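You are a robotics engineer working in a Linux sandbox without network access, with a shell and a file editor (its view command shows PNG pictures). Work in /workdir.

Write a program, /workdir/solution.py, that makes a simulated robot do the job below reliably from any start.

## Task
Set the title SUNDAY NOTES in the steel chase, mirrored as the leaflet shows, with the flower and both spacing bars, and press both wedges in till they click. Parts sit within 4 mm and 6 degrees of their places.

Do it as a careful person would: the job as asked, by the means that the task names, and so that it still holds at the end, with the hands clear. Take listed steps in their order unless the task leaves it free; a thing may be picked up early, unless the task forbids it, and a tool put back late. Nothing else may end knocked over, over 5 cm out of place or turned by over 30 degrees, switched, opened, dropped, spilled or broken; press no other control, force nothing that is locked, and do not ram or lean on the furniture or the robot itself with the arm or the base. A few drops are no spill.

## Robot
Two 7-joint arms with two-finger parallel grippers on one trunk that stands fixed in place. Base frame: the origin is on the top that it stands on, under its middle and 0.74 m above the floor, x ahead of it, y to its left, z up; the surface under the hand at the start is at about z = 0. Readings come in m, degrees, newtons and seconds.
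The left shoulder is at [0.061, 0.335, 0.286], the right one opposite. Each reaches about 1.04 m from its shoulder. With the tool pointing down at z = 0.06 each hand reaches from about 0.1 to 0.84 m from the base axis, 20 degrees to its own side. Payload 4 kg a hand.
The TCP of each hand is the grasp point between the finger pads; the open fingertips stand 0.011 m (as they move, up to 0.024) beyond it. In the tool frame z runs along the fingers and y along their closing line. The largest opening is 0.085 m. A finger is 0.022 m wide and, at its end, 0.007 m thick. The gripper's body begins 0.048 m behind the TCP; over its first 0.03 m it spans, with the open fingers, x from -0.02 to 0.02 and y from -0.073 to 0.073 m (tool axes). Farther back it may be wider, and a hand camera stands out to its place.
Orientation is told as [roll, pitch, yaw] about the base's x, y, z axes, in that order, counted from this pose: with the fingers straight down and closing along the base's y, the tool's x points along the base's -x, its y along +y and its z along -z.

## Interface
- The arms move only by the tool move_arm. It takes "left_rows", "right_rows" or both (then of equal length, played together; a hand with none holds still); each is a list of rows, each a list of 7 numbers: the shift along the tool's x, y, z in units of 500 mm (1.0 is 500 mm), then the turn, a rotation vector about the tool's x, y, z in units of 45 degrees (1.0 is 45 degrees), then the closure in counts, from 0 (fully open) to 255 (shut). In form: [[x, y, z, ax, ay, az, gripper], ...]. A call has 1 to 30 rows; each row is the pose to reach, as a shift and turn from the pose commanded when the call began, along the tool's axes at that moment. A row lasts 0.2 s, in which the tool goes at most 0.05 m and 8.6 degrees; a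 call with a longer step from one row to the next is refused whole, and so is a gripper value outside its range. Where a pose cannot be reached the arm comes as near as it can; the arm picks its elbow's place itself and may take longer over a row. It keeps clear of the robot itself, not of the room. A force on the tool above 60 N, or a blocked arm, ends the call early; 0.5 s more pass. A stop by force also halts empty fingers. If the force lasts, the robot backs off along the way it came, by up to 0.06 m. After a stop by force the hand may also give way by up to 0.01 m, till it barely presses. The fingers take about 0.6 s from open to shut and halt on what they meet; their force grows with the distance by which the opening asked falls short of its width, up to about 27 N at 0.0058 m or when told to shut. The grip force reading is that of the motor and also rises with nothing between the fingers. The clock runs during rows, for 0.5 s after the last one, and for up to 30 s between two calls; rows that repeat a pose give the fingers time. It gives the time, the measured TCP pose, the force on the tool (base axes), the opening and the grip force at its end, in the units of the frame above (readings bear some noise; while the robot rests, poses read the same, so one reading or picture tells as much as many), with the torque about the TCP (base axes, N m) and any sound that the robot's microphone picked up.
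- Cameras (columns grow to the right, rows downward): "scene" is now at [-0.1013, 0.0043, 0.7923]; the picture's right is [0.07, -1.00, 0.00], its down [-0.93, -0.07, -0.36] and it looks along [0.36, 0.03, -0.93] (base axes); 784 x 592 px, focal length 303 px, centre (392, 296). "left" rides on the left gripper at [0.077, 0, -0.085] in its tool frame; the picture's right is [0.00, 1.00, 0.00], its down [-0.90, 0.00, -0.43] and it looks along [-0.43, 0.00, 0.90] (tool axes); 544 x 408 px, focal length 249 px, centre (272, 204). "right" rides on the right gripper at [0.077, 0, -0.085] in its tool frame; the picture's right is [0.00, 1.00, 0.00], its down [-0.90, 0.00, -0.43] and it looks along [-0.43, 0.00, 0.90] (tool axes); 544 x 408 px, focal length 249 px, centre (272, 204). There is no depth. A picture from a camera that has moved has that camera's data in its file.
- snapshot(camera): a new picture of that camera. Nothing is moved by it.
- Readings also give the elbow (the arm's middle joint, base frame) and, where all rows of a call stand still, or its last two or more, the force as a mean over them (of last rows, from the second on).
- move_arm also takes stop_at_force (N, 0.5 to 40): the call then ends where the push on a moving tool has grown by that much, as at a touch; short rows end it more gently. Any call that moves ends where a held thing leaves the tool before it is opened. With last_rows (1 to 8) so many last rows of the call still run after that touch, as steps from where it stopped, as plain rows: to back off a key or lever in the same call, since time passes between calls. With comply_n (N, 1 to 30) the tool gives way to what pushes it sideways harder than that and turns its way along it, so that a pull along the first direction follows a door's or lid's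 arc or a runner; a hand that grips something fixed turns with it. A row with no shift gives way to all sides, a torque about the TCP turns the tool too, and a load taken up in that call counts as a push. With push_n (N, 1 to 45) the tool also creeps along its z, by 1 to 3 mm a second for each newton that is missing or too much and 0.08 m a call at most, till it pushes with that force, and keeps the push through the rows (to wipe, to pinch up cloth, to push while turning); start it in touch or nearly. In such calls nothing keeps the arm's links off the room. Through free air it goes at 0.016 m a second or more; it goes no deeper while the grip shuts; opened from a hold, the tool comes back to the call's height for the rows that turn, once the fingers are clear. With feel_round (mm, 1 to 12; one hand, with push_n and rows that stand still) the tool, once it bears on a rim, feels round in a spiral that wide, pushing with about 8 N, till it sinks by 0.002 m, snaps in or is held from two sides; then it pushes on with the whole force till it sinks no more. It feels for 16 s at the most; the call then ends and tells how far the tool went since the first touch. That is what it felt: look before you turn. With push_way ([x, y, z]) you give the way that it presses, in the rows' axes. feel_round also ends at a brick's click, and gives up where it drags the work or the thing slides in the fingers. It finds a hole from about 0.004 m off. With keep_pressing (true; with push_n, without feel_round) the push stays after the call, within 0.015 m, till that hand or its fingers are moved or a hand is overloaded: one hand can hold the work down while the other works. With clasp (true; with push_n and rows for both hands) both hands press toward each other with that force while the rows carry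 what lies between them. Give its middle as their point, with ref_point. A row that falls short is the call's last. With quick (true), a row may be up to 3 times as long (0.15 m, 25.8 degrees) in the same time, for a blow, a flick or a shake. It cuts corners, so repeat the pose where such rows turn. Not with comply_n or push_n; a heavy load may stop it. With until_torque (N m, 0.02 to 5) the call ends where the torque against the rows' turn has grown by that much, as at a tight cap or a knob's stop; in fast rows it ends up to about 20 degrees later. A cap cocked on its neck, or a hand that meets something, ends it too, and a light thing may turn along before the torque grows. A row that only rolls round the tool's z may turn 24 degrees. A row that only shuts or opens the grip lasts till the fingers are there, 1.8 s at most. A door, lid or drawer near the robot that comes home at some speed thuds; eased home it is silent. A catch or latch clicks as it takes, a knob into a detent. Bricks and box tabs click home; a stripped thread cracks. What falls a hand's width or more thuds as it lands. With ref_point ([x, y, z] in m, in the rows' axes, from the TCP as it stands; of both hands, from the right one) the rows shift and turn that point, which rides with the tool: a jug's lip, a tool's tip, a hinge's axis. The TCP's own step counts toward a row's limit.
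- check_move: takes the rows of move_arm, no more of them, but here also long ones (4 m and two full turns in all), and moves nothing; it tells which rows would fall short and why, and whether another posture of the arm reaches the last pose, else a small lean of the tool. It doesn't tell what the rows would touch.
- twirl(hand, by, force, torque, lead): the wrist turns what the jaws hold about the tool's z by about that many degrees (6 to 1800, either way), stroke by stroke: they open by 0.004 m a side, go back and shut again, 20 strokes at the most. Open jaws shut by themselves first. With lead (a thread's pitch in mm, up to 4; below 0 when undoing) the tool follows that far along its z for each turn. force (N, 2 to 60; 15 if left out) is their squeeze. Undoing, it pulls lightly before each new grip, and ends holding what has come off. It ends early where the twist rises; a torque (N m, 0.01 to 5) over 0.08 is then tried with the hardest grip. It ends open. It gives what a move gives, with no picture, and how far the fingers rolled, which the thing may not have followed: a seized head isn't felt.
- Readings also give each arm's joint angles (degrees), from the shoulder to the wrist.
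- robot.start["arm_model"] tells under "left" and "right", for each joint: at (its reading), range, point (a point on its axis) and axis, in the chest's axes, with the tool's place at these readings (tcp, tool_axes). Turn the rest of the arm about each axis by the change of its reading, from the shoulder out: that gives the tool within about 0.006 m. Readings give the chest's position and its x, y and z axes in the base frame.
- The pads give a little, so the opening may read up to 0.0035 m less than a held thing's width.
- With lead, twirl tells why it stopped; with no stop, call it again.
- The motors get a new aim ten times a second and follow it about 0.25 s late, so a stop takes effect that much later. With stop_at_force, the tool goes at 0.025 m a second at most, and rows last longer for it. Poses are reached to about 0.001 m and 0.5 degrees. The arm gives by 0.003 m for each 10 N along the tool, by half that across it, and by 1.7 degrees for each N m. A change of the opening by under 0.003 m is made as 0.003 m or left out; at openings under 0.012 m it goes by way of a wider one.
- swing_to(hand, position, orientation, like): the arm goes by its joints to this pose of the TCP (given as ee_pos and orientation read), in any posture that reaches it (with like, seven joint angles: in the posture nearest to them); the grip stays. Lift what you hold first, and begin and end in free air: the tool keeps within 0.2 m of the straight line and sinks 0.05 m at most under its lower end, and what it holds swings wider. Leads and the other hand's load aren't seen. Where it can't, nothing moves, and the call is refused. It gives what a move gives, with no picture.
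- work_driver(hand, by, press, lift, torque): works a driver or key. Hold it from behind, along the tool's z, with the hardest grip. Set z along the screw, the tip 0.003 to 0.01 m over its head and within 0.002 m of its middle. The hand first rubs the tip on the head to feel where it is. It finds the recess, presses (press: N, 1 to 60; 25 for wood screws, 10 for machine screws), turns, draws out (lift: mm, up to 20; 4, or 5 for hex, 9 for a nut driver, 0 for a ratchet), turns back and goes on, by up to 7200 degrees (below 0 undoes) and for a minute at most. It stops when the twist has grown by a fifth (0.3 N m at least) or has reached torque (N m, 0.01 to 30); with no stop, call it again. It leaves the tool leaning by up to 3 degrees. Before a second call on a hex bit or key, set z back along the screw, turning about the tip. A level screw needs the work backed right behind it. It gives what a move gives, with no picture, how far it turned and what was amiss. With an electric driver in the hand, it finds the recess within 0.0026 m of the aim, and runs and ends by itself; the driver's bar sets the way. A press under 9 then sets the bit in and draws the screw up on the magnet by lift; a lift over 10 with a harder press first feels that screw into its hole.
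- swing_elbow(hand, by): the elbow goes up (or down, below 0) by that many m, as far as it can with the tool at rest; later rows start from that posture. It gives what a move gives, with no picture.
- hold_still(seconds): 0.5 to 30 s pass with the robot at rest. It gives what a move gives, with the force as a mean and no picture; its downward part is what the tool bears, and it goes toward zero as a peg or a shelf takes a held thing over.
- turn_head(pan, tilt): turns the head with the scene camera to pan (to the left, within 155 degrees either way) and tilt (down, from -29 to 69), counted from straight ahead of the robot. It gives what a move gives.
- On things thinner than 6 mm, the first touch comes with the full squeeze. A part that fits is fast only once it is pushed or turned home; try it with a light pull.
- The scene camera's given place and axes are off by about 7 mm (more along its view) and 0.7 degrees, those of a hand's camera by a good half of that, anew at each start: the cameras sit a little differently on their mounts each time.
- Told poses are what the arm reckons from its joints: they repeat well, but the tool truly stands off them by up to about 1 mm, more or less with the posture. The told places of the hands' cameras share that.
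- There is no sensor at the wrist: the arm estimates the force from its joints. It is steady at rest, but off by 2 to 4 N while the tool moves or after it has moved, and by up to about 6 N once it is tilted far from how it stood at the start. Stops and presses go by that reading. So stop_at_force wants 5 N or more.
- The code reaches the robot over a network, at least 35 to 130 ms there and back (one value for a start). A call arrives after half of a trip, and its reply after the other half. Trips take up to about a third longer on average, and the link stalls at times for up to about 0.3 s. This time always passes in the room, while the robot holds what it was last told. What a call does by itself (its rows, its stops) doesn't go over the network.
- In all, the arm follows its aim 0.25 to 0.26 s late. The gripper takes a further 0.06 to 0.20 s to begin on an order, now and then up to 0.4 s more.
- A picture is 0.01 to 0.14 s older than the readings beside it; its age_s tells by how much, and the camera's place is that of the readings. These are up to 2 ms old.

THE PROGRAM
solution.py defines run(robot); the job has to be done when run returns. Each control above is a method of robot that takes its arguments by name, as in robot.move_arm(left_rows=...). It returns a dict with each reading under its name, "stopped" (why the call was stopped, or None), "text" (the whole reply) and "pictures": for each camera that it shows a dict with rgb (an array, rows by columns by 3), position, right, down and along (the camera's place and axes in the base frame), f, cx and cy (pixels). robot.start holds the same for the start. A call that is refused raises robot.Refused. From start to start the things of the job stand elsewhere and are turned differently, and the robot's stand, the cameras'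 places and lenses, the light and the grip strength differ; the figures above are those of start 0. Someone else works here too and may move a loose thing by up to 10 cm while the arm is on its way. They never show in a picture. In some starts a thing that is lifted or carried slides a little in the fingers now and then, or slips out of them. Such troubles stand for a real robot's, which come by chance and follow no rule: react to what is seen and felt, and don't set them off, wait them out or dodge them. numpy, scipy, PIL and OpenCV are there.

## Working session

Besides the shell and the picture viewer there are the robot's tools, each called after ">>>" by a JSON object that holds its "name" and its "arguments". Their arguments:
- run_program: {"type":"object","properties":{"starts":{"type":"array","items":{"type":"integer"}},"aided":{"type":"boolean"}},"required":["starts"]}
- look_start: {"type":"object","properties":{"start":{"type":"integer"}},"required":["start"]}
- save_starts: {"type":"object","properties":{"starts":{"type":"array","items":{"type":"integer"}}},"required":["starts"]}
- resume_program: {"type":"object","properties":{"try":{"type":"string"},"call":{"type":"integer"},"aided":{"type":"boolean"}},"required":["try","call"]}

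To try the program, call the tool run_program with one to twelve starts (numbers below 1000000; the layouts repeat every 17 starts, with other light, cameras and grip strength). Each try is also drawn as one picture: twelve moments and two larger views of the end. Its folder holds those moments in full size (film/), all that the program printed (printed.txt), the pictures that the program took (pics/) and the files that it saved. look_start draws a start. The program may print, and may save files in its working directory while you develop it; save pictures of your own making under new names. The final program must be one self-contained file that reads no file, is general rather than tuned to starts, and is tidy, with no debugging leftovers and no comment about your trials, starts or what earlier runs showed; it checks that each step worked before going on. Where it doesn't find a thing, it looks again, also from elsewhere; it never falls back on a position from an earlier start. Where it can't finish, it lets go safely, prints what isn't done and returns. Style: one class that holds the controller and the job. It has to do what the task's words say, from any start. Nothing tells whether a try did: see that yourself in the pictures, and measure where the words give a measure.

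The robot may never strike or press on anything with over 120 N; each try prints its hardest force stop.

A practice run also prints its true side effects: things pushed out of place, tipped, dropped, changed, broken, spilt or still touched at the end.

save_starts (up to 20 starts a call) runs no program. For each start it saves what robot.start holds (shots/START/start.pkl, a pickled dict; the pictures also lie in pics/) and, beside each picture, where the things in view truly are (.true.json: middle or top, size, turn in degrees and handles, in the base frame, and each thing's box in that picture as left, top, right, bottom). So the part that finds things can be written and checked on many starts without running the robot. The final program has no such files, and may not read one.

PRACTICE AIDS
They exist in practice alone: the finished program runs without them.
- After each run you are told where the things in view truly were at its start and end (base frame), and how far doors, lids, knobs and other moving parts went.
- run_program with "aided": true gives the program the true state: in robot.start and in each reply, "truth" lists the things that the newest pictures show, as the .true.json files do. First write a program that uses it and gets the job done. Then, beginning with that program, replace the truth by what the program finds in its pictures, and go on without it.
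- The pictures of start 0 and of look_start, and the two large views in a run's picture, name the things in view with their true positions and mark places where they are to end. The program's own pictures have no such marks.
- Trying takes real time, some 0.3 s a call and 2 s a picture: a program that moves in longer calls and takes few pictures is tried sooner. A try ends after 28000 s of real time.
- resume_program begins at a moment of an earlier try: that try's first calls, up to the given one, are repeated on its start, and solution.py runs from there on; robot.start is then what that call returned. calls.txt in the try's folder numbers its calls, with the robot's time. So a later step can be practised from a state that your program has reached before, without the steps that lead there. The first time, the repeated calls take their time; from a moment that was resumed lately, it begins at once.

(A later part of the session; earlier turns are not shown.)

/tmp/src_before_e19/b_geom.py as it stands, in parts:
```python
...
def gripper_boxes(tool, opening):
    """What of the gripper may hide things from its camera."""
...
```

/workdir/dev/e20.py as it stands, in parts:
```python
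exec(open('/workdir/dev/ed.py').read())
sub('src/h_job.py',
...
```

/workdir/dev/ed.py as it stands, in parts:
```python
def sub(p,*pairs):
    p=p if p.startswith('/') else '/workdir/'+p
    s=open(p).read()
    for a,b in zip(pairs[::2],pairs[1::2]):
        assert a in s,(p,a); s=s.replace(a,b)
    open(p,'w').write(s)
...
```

```bash
cd /workdir; cat src/f_see.py src/g_hands.py
```

```text
    # ------------------------------------------------------------ looking

    def view(self, camera, picture=None):
        """A new picture, with the camera's true place, what of the robot hides it, and colours against the table's."""
        if picture is None:
            self.call('snapshot', camera=camera)
            picture = self.state['pictures'][camera]
        view = make_view(picture)
        view.camera = camera
        self.lenses[camera] = {'f': view.f, 'centre': view.centre, 'size': view.size}
        if camera == 'scene':
            view.cover = [*self.trunk_boxes()[:-1], *self.arm_boxes('left'), *self.arm_boxes('right')]
        else:
            view.tool = view.pose @ inv(CAMERA_MOUNT)
            self.camera_offsets[camera].append(self.tool(camera)[:3, 3] - view.tool[:3, 3])
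            view.tool[:3, 3] += np.mean(self.camera_offsets[camera], 0)
            if camera not in self.mounts:
                self.mounts[camera] = camera_mount(view)[0]
            view.pose = view.tool @ self.mounts[camera]
            opening = self.load[camera].width if self.load[camera] else self.state[camera + '_grip_width']
            view.cover = [*self.trunk_boxes(), *gripper_boxes(view.tool, opening)]
        if camera not in self.colours:
            self.colours[camera] = table_colour(view, *self.table_points())
        view.logs, view.tones = view.logs - self.colours[camera], {}
        return view

    def table_points(self, spacing=0.015):
        """Points on the table and what may hide them; till the chase is found, points right before the robot."""
        if self.chase is None:
            return grid(np.arange(0, 0.55, spacing), np.arange(-0.3, 0.3, spacing), [0]), []
        axes = [np.arange(low + spacing, high, spacing) for low, high in zip(*TABLE)]
        return mapped(self.chase, grid(*axes, [0])), self.room_boxes()

    def scan(self, picture=None):
        """Finds the chase and the leaflet with the head's camera, which turns to either side if need be."""
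        ahead, tilt = self.robot.start['head pan, tilt']
        for pan in (ahead, ahead + 30, ahead - 30):
            if abs(self.state['head pan, tilt'][0] - pan) > 1:
                self.call('turn_head', pan=pan, tilt=tilt)
            self.overview, picture = self.view('scene', picture), None
            chase = find_chase(self.overview)
            if chase is not None:
                leaflet, share = find_leaflet(self.overview, chase)
                self.chase = self.scene_chase = chase
                self.leaflet = leaflet if share > 0.3 or self.leaflet is None else self.leaflet
                return True
        return False

    def sight_chase(self, hand):
        """Looks at the whole chase with a hand, whose own errors then go into its idea of where the chase is."""
        for distances in ((0.22, 0.26, 0.3), (0.28, 0.34), (0.2,)):
            view = self.look_at('chase', self.chase @ shift(z=RIM / 2), distances, [hand])
            found = view and find_chase(view)
            if found is not None and near(found, self.chase, 0.06, 10):
                self.chase = self.chases[hand] = self.fit_chase(view, found, 0.004)
                return view
        return None

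    def fit_chase(self, view, pose, lengthwise, boxes=()):
        """The chase's pose in a view, near a given one; `lengthwise` tells how far it may stray along x."""
        sigma = np.array([lengthwise, 0.002, 0.0003, 0.002, 0.002, 0.004])
        pose, share = fit_edges([view], chase_edges, pose, sigma, (4, 3, 2, 2), [*self.part_boxes(), *boxes])
        if share < 0.15:
            raise RuntimeError('the chase does not show where it should')
        return frame(at=pose[:3, 3]) @ turn('z', yaw_of(pose))

    def notice(self, view):
        """Brings the list of loose parts up to date with a picture."""
        boxes = self.room_boxes()
        seated, old = self.seated_parts(), list(self.parts)
        found = [new for new in find_parts(view, self.chase, boxes, seated)
                 if not any(new.kind == part.kind and apart(new.pose, part.pose)[0] < 0.01 for part in seated)]
        for new in sorted(found, key=lambda part: not part.sure):
            alike = [part for part in (old if new.sure else self.parts) if colour_of(part.kind) == colour_of(new.kind)]
            twin = min(alike, key=lambda part: distance_to(part, new), default=None)
            if twin is None or distance_to(twin, new) > (0.004 if new.sure and twin.sure
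                                                        and twin.quality < ALL_ROUND else 0.022):
                self.parts.append(Record(**vars(new), looks=0, fails=0))
                continue
            old = [part for part in old if part is not twin]
            hard_to_tell = twin.kind == ('wedge' if abs(twin.pose[2, 2]) > 0.7 else 'bar')
            if twin.sure and hard_to_tell and 'merit' in vars(new):
                same = judged(view, twin.kind, twin.pose, boxes)
                new = same if same.fits and same.merit > new.merit - 0.35 else new
            if (new.sure, 1.25 * new.quality) >= (twin.sure, twin.quality):
                vars(twin).update(vars(new))
        for part in old:
            poses = [shift(*step) @ part.pose for step in grid(*[(-0.012, 0.012)] * 2, [0])]
            if min(in_sight(view, part.kind, pose, boxes) for pose in poses) < 0.9:
                continue
            if view.f / norm(view.pose[:3, 3] - part.pose[:3, 3]) > LEAST_SCALE:
                same = judged(view, part.kind, part.pose, [*boxes, *boxes_of(seated), *self.rim_boxes()])
                if same.fits and part.kind != 'block':
                    part.pose, part.sure = same.pose, True
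                else:
                    self.forget(part)
            elif part.sure and in_sight(view, part.kind, part.pose, [*boxes, *boxes_of([*found, *seated])]) > 0.9:
                self.forget(part)

    def knows(self, part):
        return any(part is known for known in self.parts)

    def forget(self, part):
        self.parts = [known for known in self.parts if known is not part]

    def look_at(self, kind, pose, distances=(0.17, 0.22), hands=HANDS):
        """Brings a hand's camera over a thing, as straight above it as may be. Returns the view, or None."""
        yaw, lean, slant, distance = grid(range(0, 360, 30), (0, 15, -15, 30, -30, 45, 60), (8, 22, 33), distances).T
        sight = distance[:, None] * np.c_[-np.sin(np.radians(slant)), 0 * slant, np.cos(np.radians(slant))]
        tools = frame(at=pose[:3, 3]) @ turn('z', yaw) @ FINGERS_DOWN @ turn('y', lean) \
            @ frame(at=-CAMERA_MOUNT[:3, 3] - sight)
        costs = ((lean - slant) / 25) ** 2 + np.abs(lean) / 60 + 8 * distance + slant / 60
        choices = []
        for hand in hands:
            clear = self.hand_gap(hand, tools, shape_of(FULL_OPENING)) > 0.012
            fine = (index for index in np.argsort(costs) if clear[index] and len(self.free_postures(hand, tools[index]))
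                    and self.would_show(hand, tools[index], kind, pose))
            choices += [(costs[index] + self.toil(hand, tools[index]), hand, index) for index in islice(fine, 30)]
        for _, hand, index in sorted(choices)[:10]:
            self.opening[hand] = FULL_OPENING
            if self.travel(hand, tools[index]):
                return self.view(hand)
        return None

    def would_show(self, hand, tool, kind, pose):
        """Whether a hand's camera would show all of a thing from a tool pose."""
        view = Record(pose=tool @ CAMERA_MOUNT, **self.lenses[hand], cover=gripper_boxes(tool, FULL_OPENING))
        boxes = [*self.trunk_boxes(), *self.room_boxes()]
        return all(in_sight(view, kind, shift(*step) @ pose, boxes) > 0.9 for step in grid(*[(-0.008, 0.008)] * 2, [0]))

    def examine(self, part):
        """Takes a close look at a part, and more from other sides if it may not simply stand on the table."""
        part.looks += 1
        distances = ((0.17, 0.22), (0.2, 0.26), (0.15,))[part.looks % 3 - 1]
        view = self.look_at(part.kind, part.pose, distances) or self.look_at('block', part.pose)
        if view:
            self.notice(view)
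            if self.knows(part) and (self.suspect(part) if part.sure else part.looks > 1):
                self.puzzle_out(part, view)

    def in_the_way(self, part):
        """Whether a loose part lies in or on the chase, or right beside it."""
        return gap(corners_of(part.kind, part.pose), 0, [(self.chase, (*OUTSIDE, 1), 0)]) < 0.008

    def suspect(self, part):
        """Whether one view is too little to go by for a part."""
        return part.quality < ALL_ROUND and (part.fails or self.in_the_way(part) or not face_up(part))

    def puzzle_out(self, part, view):
        """Finds a part's pose from views all round it, however it leans and whatever it lies on."""
        hand, views, pivot = view.camera, [view], shift(*part.pose[:3, 3])
        start = inv(pivot) @ self.aim[hand]
        for azimuth in turn('z', yaw_of(start) + np.array([0, 120, 240])):
            for tool in pivot @ azimuth @ turn('x', [20, 12]) @ inv(azimuth) @ start:
                if self.would_show(hand, tool, 'block', part.pose) and self.sweep_to(hand, tool):
                    views.append(self.view(hand))
                    break
        known = [*self.seated_parts(), *(each for each in self.parts if each.sure and each is not part)]
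        charts = [make_chart(view, self.chase, self.room_boxes(), known) for view in views]
        if len(charts) > 1:
            kind, pose = tumbled(charts, part.kind if part.kind in RESTING_SIDES else 'block', part.pose[:3, 3],
                                 [*boxes_of(known), *self.rim_boxes()])
            if pose is not None:
                vars(part).update(kind=kind, pose=pose, sure=True, quality=ALL_ROUND)

    def survey(self):
        """Looks over the table with the head, both arms being out of the way."""
        for hand in HANDS:
            self.park(hand)
        view = self.view('scene')
        view.pose = self.chase @ inv(self.scene_chase) @ view.pose
        self.notice(view)
        return view

    def comb(self):
        """Looks over the whole table with the hands' cameras, one place at a time, the least seen first."""
        places = mapped(self.chase, grid(np.arange(-0.6, 0.61, 0.15), np.arange(-0.28, 0.36, 0.12), [0.01]))
        while len(places):
            hidden = ~visible(self.overview, places, self.room_boxes())
            place = places[(norm(places - self.chase[:3, 3], axis=1) - 0.3 * hidden).argmin()]
            view = self.look_at('block', shift(*place), (0.26, 0.3))
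            left = norm(places - place, axis=1) > 0.01
            if view:
                self.notice(view)
                left &= np.array([in_sight(view, 'bar', shift(*spot)) < 1 for spot in places])
                yield
            places = places[left]

    # ------------------------------------------------------------ choosing grasps

    def toil(self, hand, tool):
        """How much work it is to bring the tool to a pose; infinite where the arm cannot get there."""
        joints = self.free_postures(hand, tool)
        work = effort(self.joints(hand), joints) / 2 + strain(self.arms[hand], joints)
        return work.min(initial=np.inf) + 0.4 * (other(hand) in self.busy)

    def holds(self, part, pose, grasps):
        """The grasps with which a hand can take a part that lies at a pose, the best first."""
        pose = grounded(part.kind, pose)
        poses = twins(part.kind, pose) if pose[2, 2] > 0.7 else [pose]
        choices = []
        for pose, grasp, hand in product(poses, grasps, HANDS):
            tool = pose @ grasp.pose
            toil = self.toil(hand, tool)
            if toil == np.inf or not len(self.free_postures(hand, tool @ HOVER)):
                continue
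            way = np.array([tool, tool @ shift(z=-0.015), tool @ HOVER])
            spare = next((spare for spare in (0.016, 0.008)
                          if self.hand_gap(hand, way, shape_of(grasp.width + spare), part).min() > 0.0002), None)
            standoff = spare and next((step for step in STANDOFFS if len(self.free_postures(hand, tool @ step))
                                       and self.hand_gap(hand, tool @ step, shape_of(0.05)) > 0.008), None)
            tries = sum(near(tool, aim, 0.015, 20) + near(tool, aim, 0.03, 360) for used, aim in self.failed
                        if used == hand)
            if standoff is not None and tries < 4:
                shut = shape_of(grasp.width - 0.002)
                pinches = gap(mapped(tool, shut.centres), shut.radii, self.part_boxes(part)) < 0
                choices.append(Record(hand=hand, pose=pose, grasp=grasp, opening=grasp.width + spare, standoff=standoff,
                                      load=Record(kind=part.kind, width=grasp.width, pose=squared(inv(grasp.pose))),
                                      cost=grasp.cost + toil + (spare < 0.01) + tries / 2 + 2 * pinches))
        return sorted(choices, key=lambda hold: hold.cost)

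    def can_put(self, hand, part, width, tools):
        """Whether a hand reaches some poses and has room there to let go of a part."""
        return all(len(self.free_postures(hand, tool)) for tool in (tools[0], tools[-1])) \
            and self.hand_gap(hand, np.array(tools), shape_of(width + 0.004), part).min() > 0

    def setting_holds(self, part, pose):
        """The holds with which a part can go straight into the next slot of its kind."""
        kind, slot = next((entry for entry in SLOTS[self.seated:] if entry[0] == part.kind), SLOTS[0])
        way = self.chase @ slot @ way_in(kind)[[0, -1]]
        choices = [hold for hold in self.holds(part, pose, setting_grasps(kind, slot)) if hold.hand in self.chases
                   and self.can_put(hold.hand, part, hold.grasp.width, way @ hold.grasp.pose)]
        for hold in choices:
            hold.targets, hold.purpose = [way @ hold.grasp.pose], 'set'
            hold.cost += self.toil(hold.hand, hold.targets[0][0]) / 2
        return sorted(choices, key=lambda hold: hold.cost)

    def shifting_holds(self, part, pose, roll, wanted=lambda pose: True):
        """The holds with which a part can be moved, or rolled by a quarter turn, to wanted poses on free spots."""
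        spots = self.free_spots(part.kind, part)
        grasps = (rolling_grasps if roll else moving_grasps)(part.kind, pose)
        for hold in self.holds(part, pose, grasps)[:24]:
            hold.rest, hold.purpose = hold.grasp.box @ turn('y', -90 * roll), 'roll' if roll else 'move'
            places = self.places_for(hold.hand, hold.load, hold.rest, hold.pose @ hold.grasp.pose, spots, part)
            places = (place for place in places if not near(place, pose, 0.04, 25) and wanted(place))
            hold.spots = list(islice(places, 3))
            hold.targets = [[shift(z=0.025) @ tool, tool] for tool in (spot @ hold.grasp.pose for spot in hold.spots)]
            if hold.spots:
                yield hold

    def turning_holds(self, part, pose, wanted=lambda pose: True):
        """The holds with which a part that is not face up gets a quarter turn; a bar is tipped over where it lies."""
        if part.kind != 'bar':
            yield from self.shifting_holds(part, pose, True, wanted)
            return
        for hold in self.holds(part, pose, tipping_grasps(pose)):
            tool, hold.purpose = hold.pose @ hold.grasp.tipped, 'tip'
            hold.targets = [[shift(z=0.025) @ tool, shift(z=0.01) @ tool]]
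            if self.can_put(hold.hand, part, hold.grasp.width + 0.004, hold.targets[0]):
                yield hold

    def dragging_holds(self, part):
        """The holds with which a part that no fingers fit around can be dragged to where it has more room."""
        boxes = [*self.part_boxes(part), *self.rim_boxes(), *self.trunk_boxes(0.04), *self.room_boxes()]
        headings = turn('z', yaw_of(part.pose) + np.arange(0, 360, 15))
        ways = mapped(headings, [(0.02, 0, 0), (0.04, 0, 0)]).reshape(-1, 3)
        sections = corners_of(part.kind, part.pose).reshape(-1, 4, 3)
        rooms = gap(sections + np.linspace(0, ways, 9)[..., None, None, :], 0, boxes)
        gains = (rooms[-1] - rooms[0]).mean(1) * (rooms.min((0, 2)) > min(rooms[0].min(), 0.002) - 0.001)
        for hold in self.holds(part, part.pose, dragging_grasps(part.kind, part.pose)) if gains.max() > 0.005 else ():
            hold.way, hold.purpose = ways[gains.argmax()], 'drag'
            yield hold

    def free_spots(self, kind, skip=None):
        """Poses on the table or on a board with room for a part and a hand around them, and how awkward each is."""
        size = HALF_SIZES[kind] * (1, 1, 0) if kind == 'bar' else np.array([0.017, 0.017, 0])
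        choices = grid(np.arange(-0.42, 0.43, 0.035), np.arange(-0.245, 0.18, 0.035), [0], np.arange(0, 360, 30))
        spots = self.chase @ frame(at=choices[:, :3]) @ turn('z', choices[:, 3])
        points = mapped(spots, grid(np.linspace(-1, 1, 5), (-1, 0, 1), [0]) * (size + (0.012, 0.012, 0)))
        blue = sample(tone(self.overview, 'blue'), project(self.overview, points))
        table, board = (np.abs(blue) < 0.13).mean(1), ((blue > 0.2) & (blue < 0.6)).mean(1)
        spots[:, 2, 3] += BOARD * (board > table)
        boxes = [*self.part_boxes(skip), *self.rim_boxes(), (self.chase, (*POCKET, RIM), 0)]
        tall = gap(points, 0, [*self.trunk_boxes(), *self.room_boxes()])
        room = np.minimum(gap(points, 0, boxes), tall - 0.05)
        reach = np.array([norm(spots[:, :2, 3] - arm.points[1, :2], axis=1) for arm in self.arms.values()])
        awkward = np.maximum(0, np.abs(reach - 0.47) - 0.1)
        costs = norm(choices[:, :2], axis=1) + 4 * awkward.min(0) + awkward.max(0) - 4 * np.minimum(room, 0.04) \
            - 2 * np.minimum(tall, 0.15) + 0.05 * board
        fine = visible(self.overview, points).all(1) & (np.minimum(table, board) < 0.1) & (room > 0.012)
        return Record(poses=spots[fine], costs=costs[fine])

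    def places_for(self, hand, load, rest, start, spots, skip=None):
        """Poses on free spots, with the part's frame `rest` level, at which a hand can leave its load."""
        poses = spots.poses @ shift(z=np.abs(rest[:3, 2]) @ HALF_SIZES[load.kind]) @ inv(rest)
        tools = poses @ inv(load.pose)
        wrists = norm(tools[:, :3, 3] - WRIST_LENGTH * tools[:, :3, 2] - self.arms[hand].points[1], axis=1)
        distances, angles = apart(start, tools)
        costs = spots.costs + distances / 3 + angles / 600 + 3 * np.maximum(0, np.abs(wrists - 0.52) - 0.12)
        fine = (poses[index] for index in np.argsort(costs)[:300] if self.can_put(
            hand, skip, load.width + 0.012, [shift(z=0.025) @ tools[index], tools[index] @ HOVER, tools[index]]))
        return islice(fine, 30)

    def leads_on(self, part, hold, joints):
        """Whether a tool path leads from a grasp, made in a given posture, to one of the hold's targets."""
        tool, shape = hold.pose @ hold.grasp.pose, shape_of(0, hold.load)
        return any(any(self.routes(hold.hand, joints, [tool, *target], shape, part)) for target in hold.targets)

    def handy(self, part, pose):
        """Whether a part that lay at a pose could be set, or else rolled, from there without lifting it high."""
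        if pose[2, 2] > 0.7 and part.kind == 'block':
            return True
        holds = self.setting_holds(part, pose) if pose[2, 2] > 0.7 else self.turning_holds(part, pose)
        for hold in islice(holds, 3):
            joints = self.free_postures(hold.hand, hold.pose @ hold.grasp.pose)
            if self.leads_on(part, hold, joints[strain(self.arms[hold.hand], joints).argmin()]):
                return True
        return False

    # ------------------------------------------------------------ taking and putting down

    def approach(self, part, holds, low):
        """Brings a hand near a part for the first of some holds to which there is a way, and returns that hold.

        If the part is to stay low, the arm takes a posture from which it can carry it along a tool path.
        """
        for hold in islice(holds, 8):
            tool, self.opening[hold.hand] = hold.pose @ hold.grasp.pose, hold.opening
            suits = partial(self.leads_on, part, hold) if low else None
            if self.travel(hold.hand, tool @ hold.standoff, [tool @ HOVER, tool], suits):
                return hold
        return None

    def take(self, part, hold):
        """Measures a part in two pictures, grips it and lifts it. Tells if it lay as planned for."""
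        hand, kind, grasp = hold.hand, part.kind, hold.grasp
        views, before = [self.view(hand)], part.pose
        self.failed.append((hand, hold.pose @ grasp.pose))
        self.notice(views[0])
        pose = min(twins(kind, part.pose), key=lambda twin: apart(hold.pose, twin)[1])
        if part.kind != kind or not self.knows(part) or apart(hold.pose, pose)[1] > 15:
            return False
        boxes = [*self.part_boxes(part), *self.rim_boxes()]
        starts = grid(*[(0, -0.003, 0.003)] * 2, [0]) if part.pose is before else [(0, 0, 0)]
        pose = fit_part(views, kind, pose, looseness(pose, 0.002, 0.05), boxes, starts)[0]
        self.go(hand, [levelled(kind, pose) @ grasp.pose @ HOVER])
        views.append(self.view(hand))
        pose, share = settled(views, kind, pose, boxes)
        if kind == 'wedge' and face_up(part):
            flipped, rival = settled(views, kind, shift(z=0.007) @ pose @ turn('x', 180), boxes)
            if rival > share + 0.06 + 10 * min(0, corners_of(kind, pose)[:, 2].min()):
                part.pose, part.quality = flipped, ALL_ROUND
                return False
        part.sure, part.quality = False, 0
        if share < 0.5:
            part.fails, part.looks = part.fails + 1, 0
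            return False
        part.pose = pose = grounded(kind, pose, -0.001)
        tool = pose @ grasp.pose
        self.go(hand, [tool @ shift(z=-0.03)])
        self.go(hand, [tool], step=0.005, stop_at_force=12)
        self.set_opening(hand, 0)
        self.load[hand] = Record(kind=kind, width=grasp.width, pose=squared(inv(self.tool(hand)) @ pose))
        self.forget(part)
        if kind == 'block' and 0.016 < self.state[hand + '_grip_width'] < 0.034:
            self.load[hand].width = self.state[hand + '_grip_width']
        if kind == 'bar' and abs(abs(self.state[hand + '_grip_width'] - grasp.width) - 0.004) < 0.001:
            part = self.let_go(hand, 0.012)
            part.pose, part.sure = max(part.pose @ turn('x', [90, -90]), key=lambda pose: pose[2, 2]), True
            return False
        self.check_grip(hand)
        self.go(hand, [shift(z=0.015) @ self.aim[hand]], step=0.008)
        self.check_grip(hand)
        self.failed.pop()
        return True

    def holding(self, hand):
        """Whether the opening agrees with the load's width."""
        return -0.0055 < self.state[hand + '_grip_width'] - self.load[hand].width < 0.0045

    def check_grip(self, hand):
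        if not self.holding(hand):
            raise RuntimeError(f'the {self.load[hand].kind} is not in the {hand} hand')

    def let_go(self, hand, spare):
        """Opens the fingers and draws them back. The part counts as a loose one that lies where it was left."""
        load, self.load[hand] = self.load[hand], None
        part = loose(load.kind, self.tool(hand) @ load.pose)
        self.parts.append(part)
        self.set_opening(hand, load.width + spare)
        self.move(hand, [self.aim[hand] @ shift(z=-0.02)], step=0.01)
        return part

    def tip_over(self, hand, tool):
        """Stands a bar on one of its lower edges, leaning so far that it falls flat once the fingers are gone."""
        if not self.travel(hand, shift(z=0.025) @ tool, [shift(z=0.01) @ tool]):
            raise RuntimeError('no way to tip the bar over')
        self.check_grip(hand)
        self.move(hand, [shift(z=-0.001) @ tool], step=0.002, stop_at_force=6)
        part = self.let_go(hand, 0.005)
        part.pose = resting('bar', turn('z', yaw_of(part.pose)), part.pose[:3, 3])
        self.move(hand, [shift(z=0.04) @ self.aim[hand]])

    def drag(self, part, hold):
        """Drags a part along under the shut fingers; where it ends is to be seen anew."""
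        self.go(hold.hand, [hold.pose @ hold.grasp.pose @ HOVER])
        self.press(hold.hand, hold.pose @ hold.grasp.top, 8, hold.way)
        vars(part).update(vars(loose(part.kind, shift(*hold.way) @ part.pose)), fails=part.fails + 1)

    def put_aside(self, hand, rest, planned=()):
        """Puts the load down with its frame `rest` level, at one of some planned poses or else on any free spot."""
        load = self.load[hand]
        poses = [*planned, *islice(self.places_for(hand, load, rest, self.aim[hand], self.free_spots(load.kind)), 8)]
        for go_to, pose in product((self.sweep_to, self.swing_over), poses):
            tool = pose @ inv(load.pose)
            if self.can_put(hand, None, load.width + 0.012, [tool]) and go_to(hand, shift(z=0.025) @ tool, [tool]):
                self.check_grip(hand)
                self.move(hand, [shift(z=0.008) @ tool], step=0.005, stop_at_force=12)
                self.move(hand, [shift(z=-0.001) @ tool], step=0.002, stop_at_force=8)
                self.check_grip(hand)
                if self.tool(hand)[2, 3] - tool[2, 3] > 0.012:
                    self.parts.append(loose('block', pose))
                    raise RuntimeError(f'something lies under the {load.kind}')
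                part = self.let_go(hand, 0.016)
                part.pose, part.sure = pose, load.kind != 'block'
                return
        raise RuntimeError(f'no room to put the {load.kind} down')
```

```bash
cd /workdir; cat src/h_job.py src/z_run.py; cat dev/build.py dev/sum.sh dev/ed.py
```

```text
    # ------------------------------------------------------------ setting

    def seated_parts(self):
        return [Record(kind=kind, pose=self.chase @ slot) for kind, slot in SLOTS[:self.seated]]

    def measure_load(self, hand, view):
        """Finds how the part lies in the fingers now."""
        load = self.load[hand]
        pose, grip = view.tool @ load.pose, shift(*(inv(load.pose) @ shift(z=0.018))[:3, 3])
        if load.kind == 'bar':
            sigma, starts = np.array([0.0005, 0.0007, 0.0003, 0.005, 0.02, 0.005]), [(0, 0, 0)]
        else:
            sigma = np.array([0.003, 0.0007, 0.001, 0.01, 0.1, 0.01])
            starts = grid((0, -0.003, 0.003), [0], (0, -0.004)) @ pose[:3, :3].T
        pose, share = fit_part([view], load.kind, pose, sigma, (), starts, grip)
        if share < 0.45:
            raise RuntimeError(f'the {load.kind} has shifted in the hand')
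        load.pose = inv(view.tool) @ pose

    def guide(self, hand, poses, slack=0.003):
        """Moves the load gently through some poses; it may meet something only that near to one of them."""
        for tool in poses @ inv(self.load[hand].pose):
            stopped = self.move(hand, [tool], step=0.003, stop_at_force=15)
            self.check_grip(hand)
            if stopped and apart(tool, self.tool(hand))[0] > slack:
                raise RuntimeError(stopped)

    def feel(self, hand, seat, goal):
        """Moves the load towards a pose in a slot's frame till it meets something, and returns its pose there."""
        load = self.load[hand]
        stopped = self.move(hand, [seat @ goal @ inv(load.pose)], step=0.001, stop_at_force=8)
        pose = inv(seat) @ self.tool(hand) @ load.pose
        self.check_grip(hand)
        if not (stopped or apart(pose, goal)[0] > 0.0015) or apart(pose, goal)[0] > 0.008:
            raise RuntimeError(f'the {load.kind} does not touch where it should')
        return pose

    def lay_bar(self, hand, seat):
        """Lines a bar up against the letters, lowers its free end, feels for the rim with it and lowers the other."""
        self.guide(hand, seat @ np.array([slanted(-4, -8, 26, 26), slanted(-4, -8, 16, 16), slanted(-4, -2, 16, 16)]))
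        touch = self.feel(hand, seat, slanted(-4, 3.5, 16, 16) @ turn('z', 0.5))
        if touch[2, 3] > 0.018:
            raise RuntimeError('the bar rests on something')
        seat = seat @ shift(y=touch[1, 3] - 0.0006) @ turn('z', yaw_of(touch))
        self.guide(hand, seat @ np.array([slanted(-4, 0, 16, 16), slanted(-4, 0, 16, 0), slanted(-2, 0, 15, 0)]))
        touch = self.feel(hand, seat, slanted(6, 0, 15, 0))
        self.guide(hand, seat @ shift(x=touch[0, 3] - 0.0005) @ way_in('bar')[-1:])

    def set_part(self, hand):
        """Carries the load into the next slot, and checks that it sits there."""
        kind, slot = SLOTS[self.seated]
        load, way = self.load[hand], way_in(kind)
        tools = self.chase @ slot @ way @ inv(load.pose)
        if not self.travel(hand, tools[0], tools[-1:]):
            raise RuntimeError(f'no way to the slot of the {kind}')
        self.check_grip(hand)
        view = self.view(hand)
        self.measure_load(hand, view)
        self.chase = self.fit_chase(view, self.chases[hand], 0.0002, [(view.tool @ load.pose, HALF_SIZES[kind], 0.001)])
        seat = self.chase @ slot
        if kind == 'bar':
            self.lay_bar(hand, seat)
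        else:
            self.guide(hand, seat @ way[1:], 0.009 if kind == 'wedge' else 0.003)
        part = self.let_go(hand, 0.005)
        if kind == 'wedge':
            return self.drive_in(hand, part)
        self.move(hand, [shift(z=0.025) @ self.aim[hand]])
        if not self.sits(self.view(hand), self.seated):
            raise RuntimeError(f'the {kind} does not sit in its place')
        return self.count_in(part)

    def drive_in(self, hand, wedge):
        """Presses the wedge that stands in the next slot, harder each time, till it has clicked."""
        for force in (20, 28, 36):
            self.press(hand, self.chase @ SLOTS[self.seated][1] @ shift(z=HALF_SIZES['wedge'][2]), force)
            if self.clicked:
                self.move(hand, [shift(z=0.025) @ self.aim[hand]])
                return self.count_in(wedge)
        raise RuntimeError('the wedge does not click')

    def count_in(self, part):
        """Notes that a part sits in the next slot. The work is to be inspected before and after each bar."""
        self.forget(part)
        self.in_doubt |= any(kind == 'bar' for kind, _ in SLOTS[self.seated:self.seated + 2])
        self.seated, self.detours, self.clicked = self.seated + 1, 0, False

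    def press(self, hand, spot, force, way=(0, 0, 0)):
        """Presses down on a spot with the lowest edge of the shut fingers, along a way if given, and lifts them."""
        rot = self.aim[hand][:3, :3]
        tool = frame(rot, spot[:3, 3]) @ shift(0.009 * np.clip(rot[2, 0] / 0.08, -1, 1), 0, -tip_reach(0.012))
        self.go(hand, [shift(z=0.015) @ tool])
        self.set_opening(hand, 0)
        self.move(hand, [shift(z=-0.002) @ tool], step=0.002, stop_at_force=8)
        start, end = self.aim[hand], shift(*way) @ self.aim[hand]
        poses = [*[start] * 3, *between(start, end, 3 + int(norm(way) / 0.005))]
        self.call('move_arm', **self.rows(hand, poses), push_n=force, push_way=(-rot[2]).tolist())
        self.call('move_arm', **self.rows(hand, between(start, shift(z=0.035) @ start, 7)))
        self.aim[hand] = self.tool(hand)

    def sits(self, view, index):
        """Whether a view shows a part in its slot. A block may stand a little out of its row: the bar lines it up."""
        kind, seat = SLOTS[index][0], self.chase @ SLOTS[index][1]
        others = [part for place, part in enumerate(self.seated_parts()) if place != index]
        boxes = [*boxes_of(others), *self.rim_boxes()]
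        if kind not in OUTLINES:
            inset = HALF_SIZES[kind] - (0.003, 0.003, 0)
            top = mapped(seat, inset * grid(*[np.linspace(-1, 1, 20)] * 2, [1]))
            coloured = sample(tone(view, colour_of(kind)), project(view, top[visible(view, top, boxes)])) > 0.5
            return coloured.sum() > 0.9 * len(coloured)
        starts = grid((0, -0.0025), (0, -0.004), [0]) @ seat[:3, :3].T
        pose, share = fit_part([view], kind, seat, looseness(seat, 0.002, 0.03), boxes, starts)
        out = np.clip(offset(seat, pose)[1], -0.0025, 0)
        return share > 0.45 and near(seat @ shift(y=out), pose, 0.0035, 5) and sign_match(view, kind, pose) > 0.5

    def inspect(self):
        """Looks over the chase. While no wedge is in, setting begins anew at a part that is not in its place."""
        self.in_doubt, self.astray = False, [index for index in range(self.seated) if SLOTS[index][0] != 'wedge']
        for distances in ((0.18, 0.22), (0.15,), (0.25,)):
            view = self.astray and self.look_at('bar', self.chase @ shift(z=RIM), distances, list(self.chases))
            if view:
                self.chase = self.fit_chase(view, self.chase, 0.002)
                self.astray = [index for index in self.astray if not self.sits(view, index)]
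                for kind, slot in SLOTS[self.seated:self.seated + 1]:
                    if kind == 'wedge' and self.sits(view, self.seated):
                        self.parts.append(Record(**{**vars(loose(kind, self.chase @ slot)), 'sure': True}))
        first = next((index for index in self.astray if self.redone.count(index) < 2), None)
        if first is not None and SLOTS[self.seated - 1][0] != 'wedge':
            self.parts += [loose(part.kind, part.pose) for part in reversed(self.seated_parts()[first:])]
            self.seated, self.astray, self.redone = first, [], [*self.redone, first]

    # ------------------------------------------------------------ the job

    def choose(self, kind):
        """A loose part of a kind, or a block that lies so that its sign does not show."""
        for _ in chain([None], self.searches()):
            while True:
                sure = [part for part in self.parts if part.sure and part.kind == kind]
                vague = [part for part in self.parts if not part.sure and part.looks < 3
                         and colour_of(part.kind) == colour_of(kind)]
                sure.sort(key=lambda part: (part.fails, not face_up(part), apart(self.chase, part.pose)[0]))
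                if sure and not (sure[0].fails and vague):
                    return sure[0]
                if not vague:
                    break
                here = next((self.aim[hand] for hand in self.busy), self.chase)
                self.examine(min(vague, key=lambda part: (part.looks, part.kind != kind, apart(here, part.pose)[0])))
            for part in self.parts:
                if part.sure and part.kind == 'block' and kind in OUTLINES:
                    return part
        self.mishaps += MOST_MISHAPS // 2
        raise RuntimeError(f'the {kind} is nowhere to be seen')

    def searches(self):
        """Ever wider searches for parts, one look at a time."""
        yield self.survey()
        yield from self.comb()

    def options(self, part, due):
        """Lists of holds for a part, the best first, each with whether the part is to stay low on its way.

        A part that is due is set, and one that is not face up is rolled; else it goes to a handier spot first.
        """
        verdicts = {}

        def handy(pose):
            key = tuple(np.round(pose[:3], 3).ravel() + 0.0)
            if key not in verdicts:
                verdicts[key] = self.handy(part, pose)
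            return verdicts[key]

        def onward():
            if face_up(part):
                return self.setting_holds(part, part.pose) if due else []
            return self.turning_holds(part, part.pose, handy)

        yield onward(), True
        if self.detours < 2 or not due:
            yield self.shifting_holds(part, part.pose, False, handy), True
        yield onward(), False
        yield self.shifting_holds(part, part.pose, False, handy), False
        if not face_up(part):
            yield self.turning_holds(part, part.pose), False
        yield self.shifting_holds(part, part.pose, False), False
        if part.fails < 6:
            yield self.dragging_holds(part), False

    def advance(self):
        """Does the next thing that has to be done: clears the chase, or brings the next part nearer to its slot."""
        kind, slot = SLOTS[self.seated]
        strays = [part for part in self.parts if self.in_the_way(part) and (part.sure or part.looks < 3)]
        if self.in_doubt and not strays:
            return self.inspect()
        part = min(strays, key=lambda stray: (stray.fails, stray.kind == kind)) if strays else self.choose(kind)
        if not part.sure or (self.suspect(part) and part.looks < 2):
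            return self.examine(part)
        placed = part.kind == kind and any(near(self.chase @ slot, twin, 0.003, 4) for twin in twins(kind, part.pose))
        if placed and kind != 'wedge':
            return self.count_in(part)
        for holds, low in self.options(part, part.kind == kind and len(strays) < 2):
            hold = self.approach(part, holds, low)
            if hold:
                break
        else:
            vars(part).update(vars(loose(part.kind, part.pose)), fails=part.fails + 1)
            self.failed.clear()
            raise RuntimeError(f'no hand can take the {part.kind}')
        if placed and hold.purpose == 'set':
            return self.drive_in(hold.hand, part)
        if hold.purpose == 'drag':
            return self.drag(part, hold)
        if not self.take(part, hold):
            return None
        if hold.purpose == 'set':
            return self.set_part(hold.hand)
        if hold.purpose == 'tip':
            return self.tip_over(hold.hand, part.pose @ hold.grasp.tipped)
        self.detours += not strays and hold.purpose == 'move'
        self.in_doubt |= bool(strays and self.seated)
        return self.put_aside(hold.hand, hold.rest, hold.spots)

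    def recover(self):
        """After a mishap: gets the hand clear and empty, and notes where a lost part may lie."""
        for hand in self.busy:
            load = self.load[hand]
            self.in_doubt |= bool(norm((self.aim[hand] - self.chase)[:2, 3]) < 0.15)
            if load and not self.holding(hand):
                pose = resting(load.kind, np.eye(4), (self.aim[hand] @ load.pose)[:3, 3])
                self.parts.append(loose(load.kind, pose))
                self.load[hand] = None
                self.set_opening(hand, max(load.width, self.state[hand + '_grip_width']) + 0.008)
            self.move(hand, [raised(self.aim[hand], self.shape(hand))], step=0.015)
            if self.load[hand]:
                self.put_aside(hand, upright_frames(self.aim[hand] @ load.pose)[0])

    def get_bearings(self):
        """Finds the chase and the leaflet, calibrates the cameras and looks over the table."""
        pictures = self.robot.start['pictures']
        if not self.scan(pictures['scene']):
            pictures = dict.fromkeys(HANDS)
            for hand in HANDS:
                self.move(hand, [shift(-0.1, -0.1 * self.arms[hand].side, 0.05) @ self.aim[hand]], stop_at_force=15)
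                self.resting[hand] = self.joints(hand)
            if not self.scan():
                raise RuntimeError('the chase is nowhere to be seen')
        for hand in HANDS:
            self.view(hand, pictures[hand])
        for hand in HANDS:
            self.park(hand)
        self.scan()
        hands = sorted(HANDS, key=lambda hand: -self.toil(hand, self.chase @ shift(z=0.1) @ FINGERS_DOWN))
        views = [view for view in map(self.sight_chase, hands) if view]
        if not views:
            raise RuntimeError('neither hand finds the chase')
        correction = self.chase @ inv(self.scene_chase)
        self.leaflet, self.overview.pose = correction @ self.leaflet, correction @ self.overview.pose
        for view in (self.overview, *views):
            self.notice(view)

    def attempt(self, step, *arguments):
        """Runs a step and tells if it went well."""
        try:
            step(*arguments)
            return True
        except (RuntimeError, ValueError, IndexError, cv2.error, self.robot.Refused) as trouble:
            print('Trouble:', trouble)
            self.mishaps += 1
            return False

    def wind_up(self, hand):
        """Leaves an arm empty and clear of the work."""
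        if self.load[hand]:
            self.move(hand, [shift(z=-self.aim[hand][2, 3]) @ self.aim[hand]], step=0.005, stop_at_force=8)
            self.let_go(hand, 0.016)
        if self.chase is not None and not self.attempt(self.park, hand):
            self.move(hand, [raised(self.aim[hand], self.shape(hand), 0.12)], stop_at_force=15)

    def work(self):
        """Does the job, parks both arms and prints what has come of it."""
        if self.attempt(self.get_bearings):
            for _ in range(MOST_STEPS):
                if self.seated < len(SLOTS) and self.mishaps < MOST_MISHAPS and not self.attempt(self.advance):
                    while not self.attempt(self.recover) and self.mishaps < MOST_MISHAPS:
                        continue
            if not any(self.load.values()):
                self.attempt(self.inspect)
        for hand in sorted(HANDS, key=lambda hand: not self.load[hand]):
            self.attempt(self.wind_up, hand)
        undone = [NAMES.get(kind, kind) for index, (kind, _) in enumerate(SLOTS)
                  if index >= self.seated or index in self.astray]
        print('Not set: ' + ', '.join(undone) if undone else 'The title is set, and both wedges have clicked.')


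def run(robot):
    Typesetter(robot).work()
import sys, glob
# build.py [dev tail files...]: final build without arguments
s=''.join(open(f).read() for f in sorted(glob.glob('/workdir/src/[a-y]_*.py')))
if len(sys.argv)>1:
    for f in sys.argv[1:]: s+='\n\n'+open(f).read()
else: s+=open('/workdir/src/z_run.py').read()
compile(s,'solution.py','exec')
open('/workdir/solution.py','w').write(s); print(len(s.splitlines()),'lines')
#!/bin/bash
# compact story of a run: dev/sum.sh runs/NNN_startS [all]
for r in "$@"; do echo "== $r"; grep -E 'TROUBLE|short:|LOADED|taken False|False \[|Error|!' $r/trace.txt | grep -v "heard': 'snap" | sed 's/RuntimeError: //; s/; the comm.*\[/ [/; s/stopped in row [0-9]* //' | cut -c1-${W:-170} | head -${N:-12}; done
def sub(p,*pairs):
    p=p if p.startswith('/') else '/workdir/'+p
    s=open(p).read()
    for a,b in zip(pairs[::2],pairs[1::2]):
        assert a in s,(p,a); s=s.replace(a,b)
    open(p,'w').write(s)
def cut(p,start,end,new):
    p='/workdir/'+p; s=open(p).read(); a=s.index(start); b=s.index(end,a) if end else len(s); open(p,'w').write(s[:a]+new+s[b:])
```

```bash
cd /workdir; cp -r src dev/src_before_e21; python - <<'E'
exec(open('/workdir/dev/ed.py').read())
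sub('src/h_job.py', """            sigma, starts = np.array([0.0005, 0.0007, 0.0003, 0.005, 0.02, 0.005]), [(0, 0, 0)]
""", """            sigma, starts = np.array([0.0005, 0.0007, 0.0003, 0.005, 0.02, 0.005]), [(0, 0, 0)]
            view = Record(**{**vars(view), 'cover': gripper_boxes(view.tool, load.width + 0.012)})
""")
E
python dev/build.py dev/trace.py
```

```text
2142 lines
```

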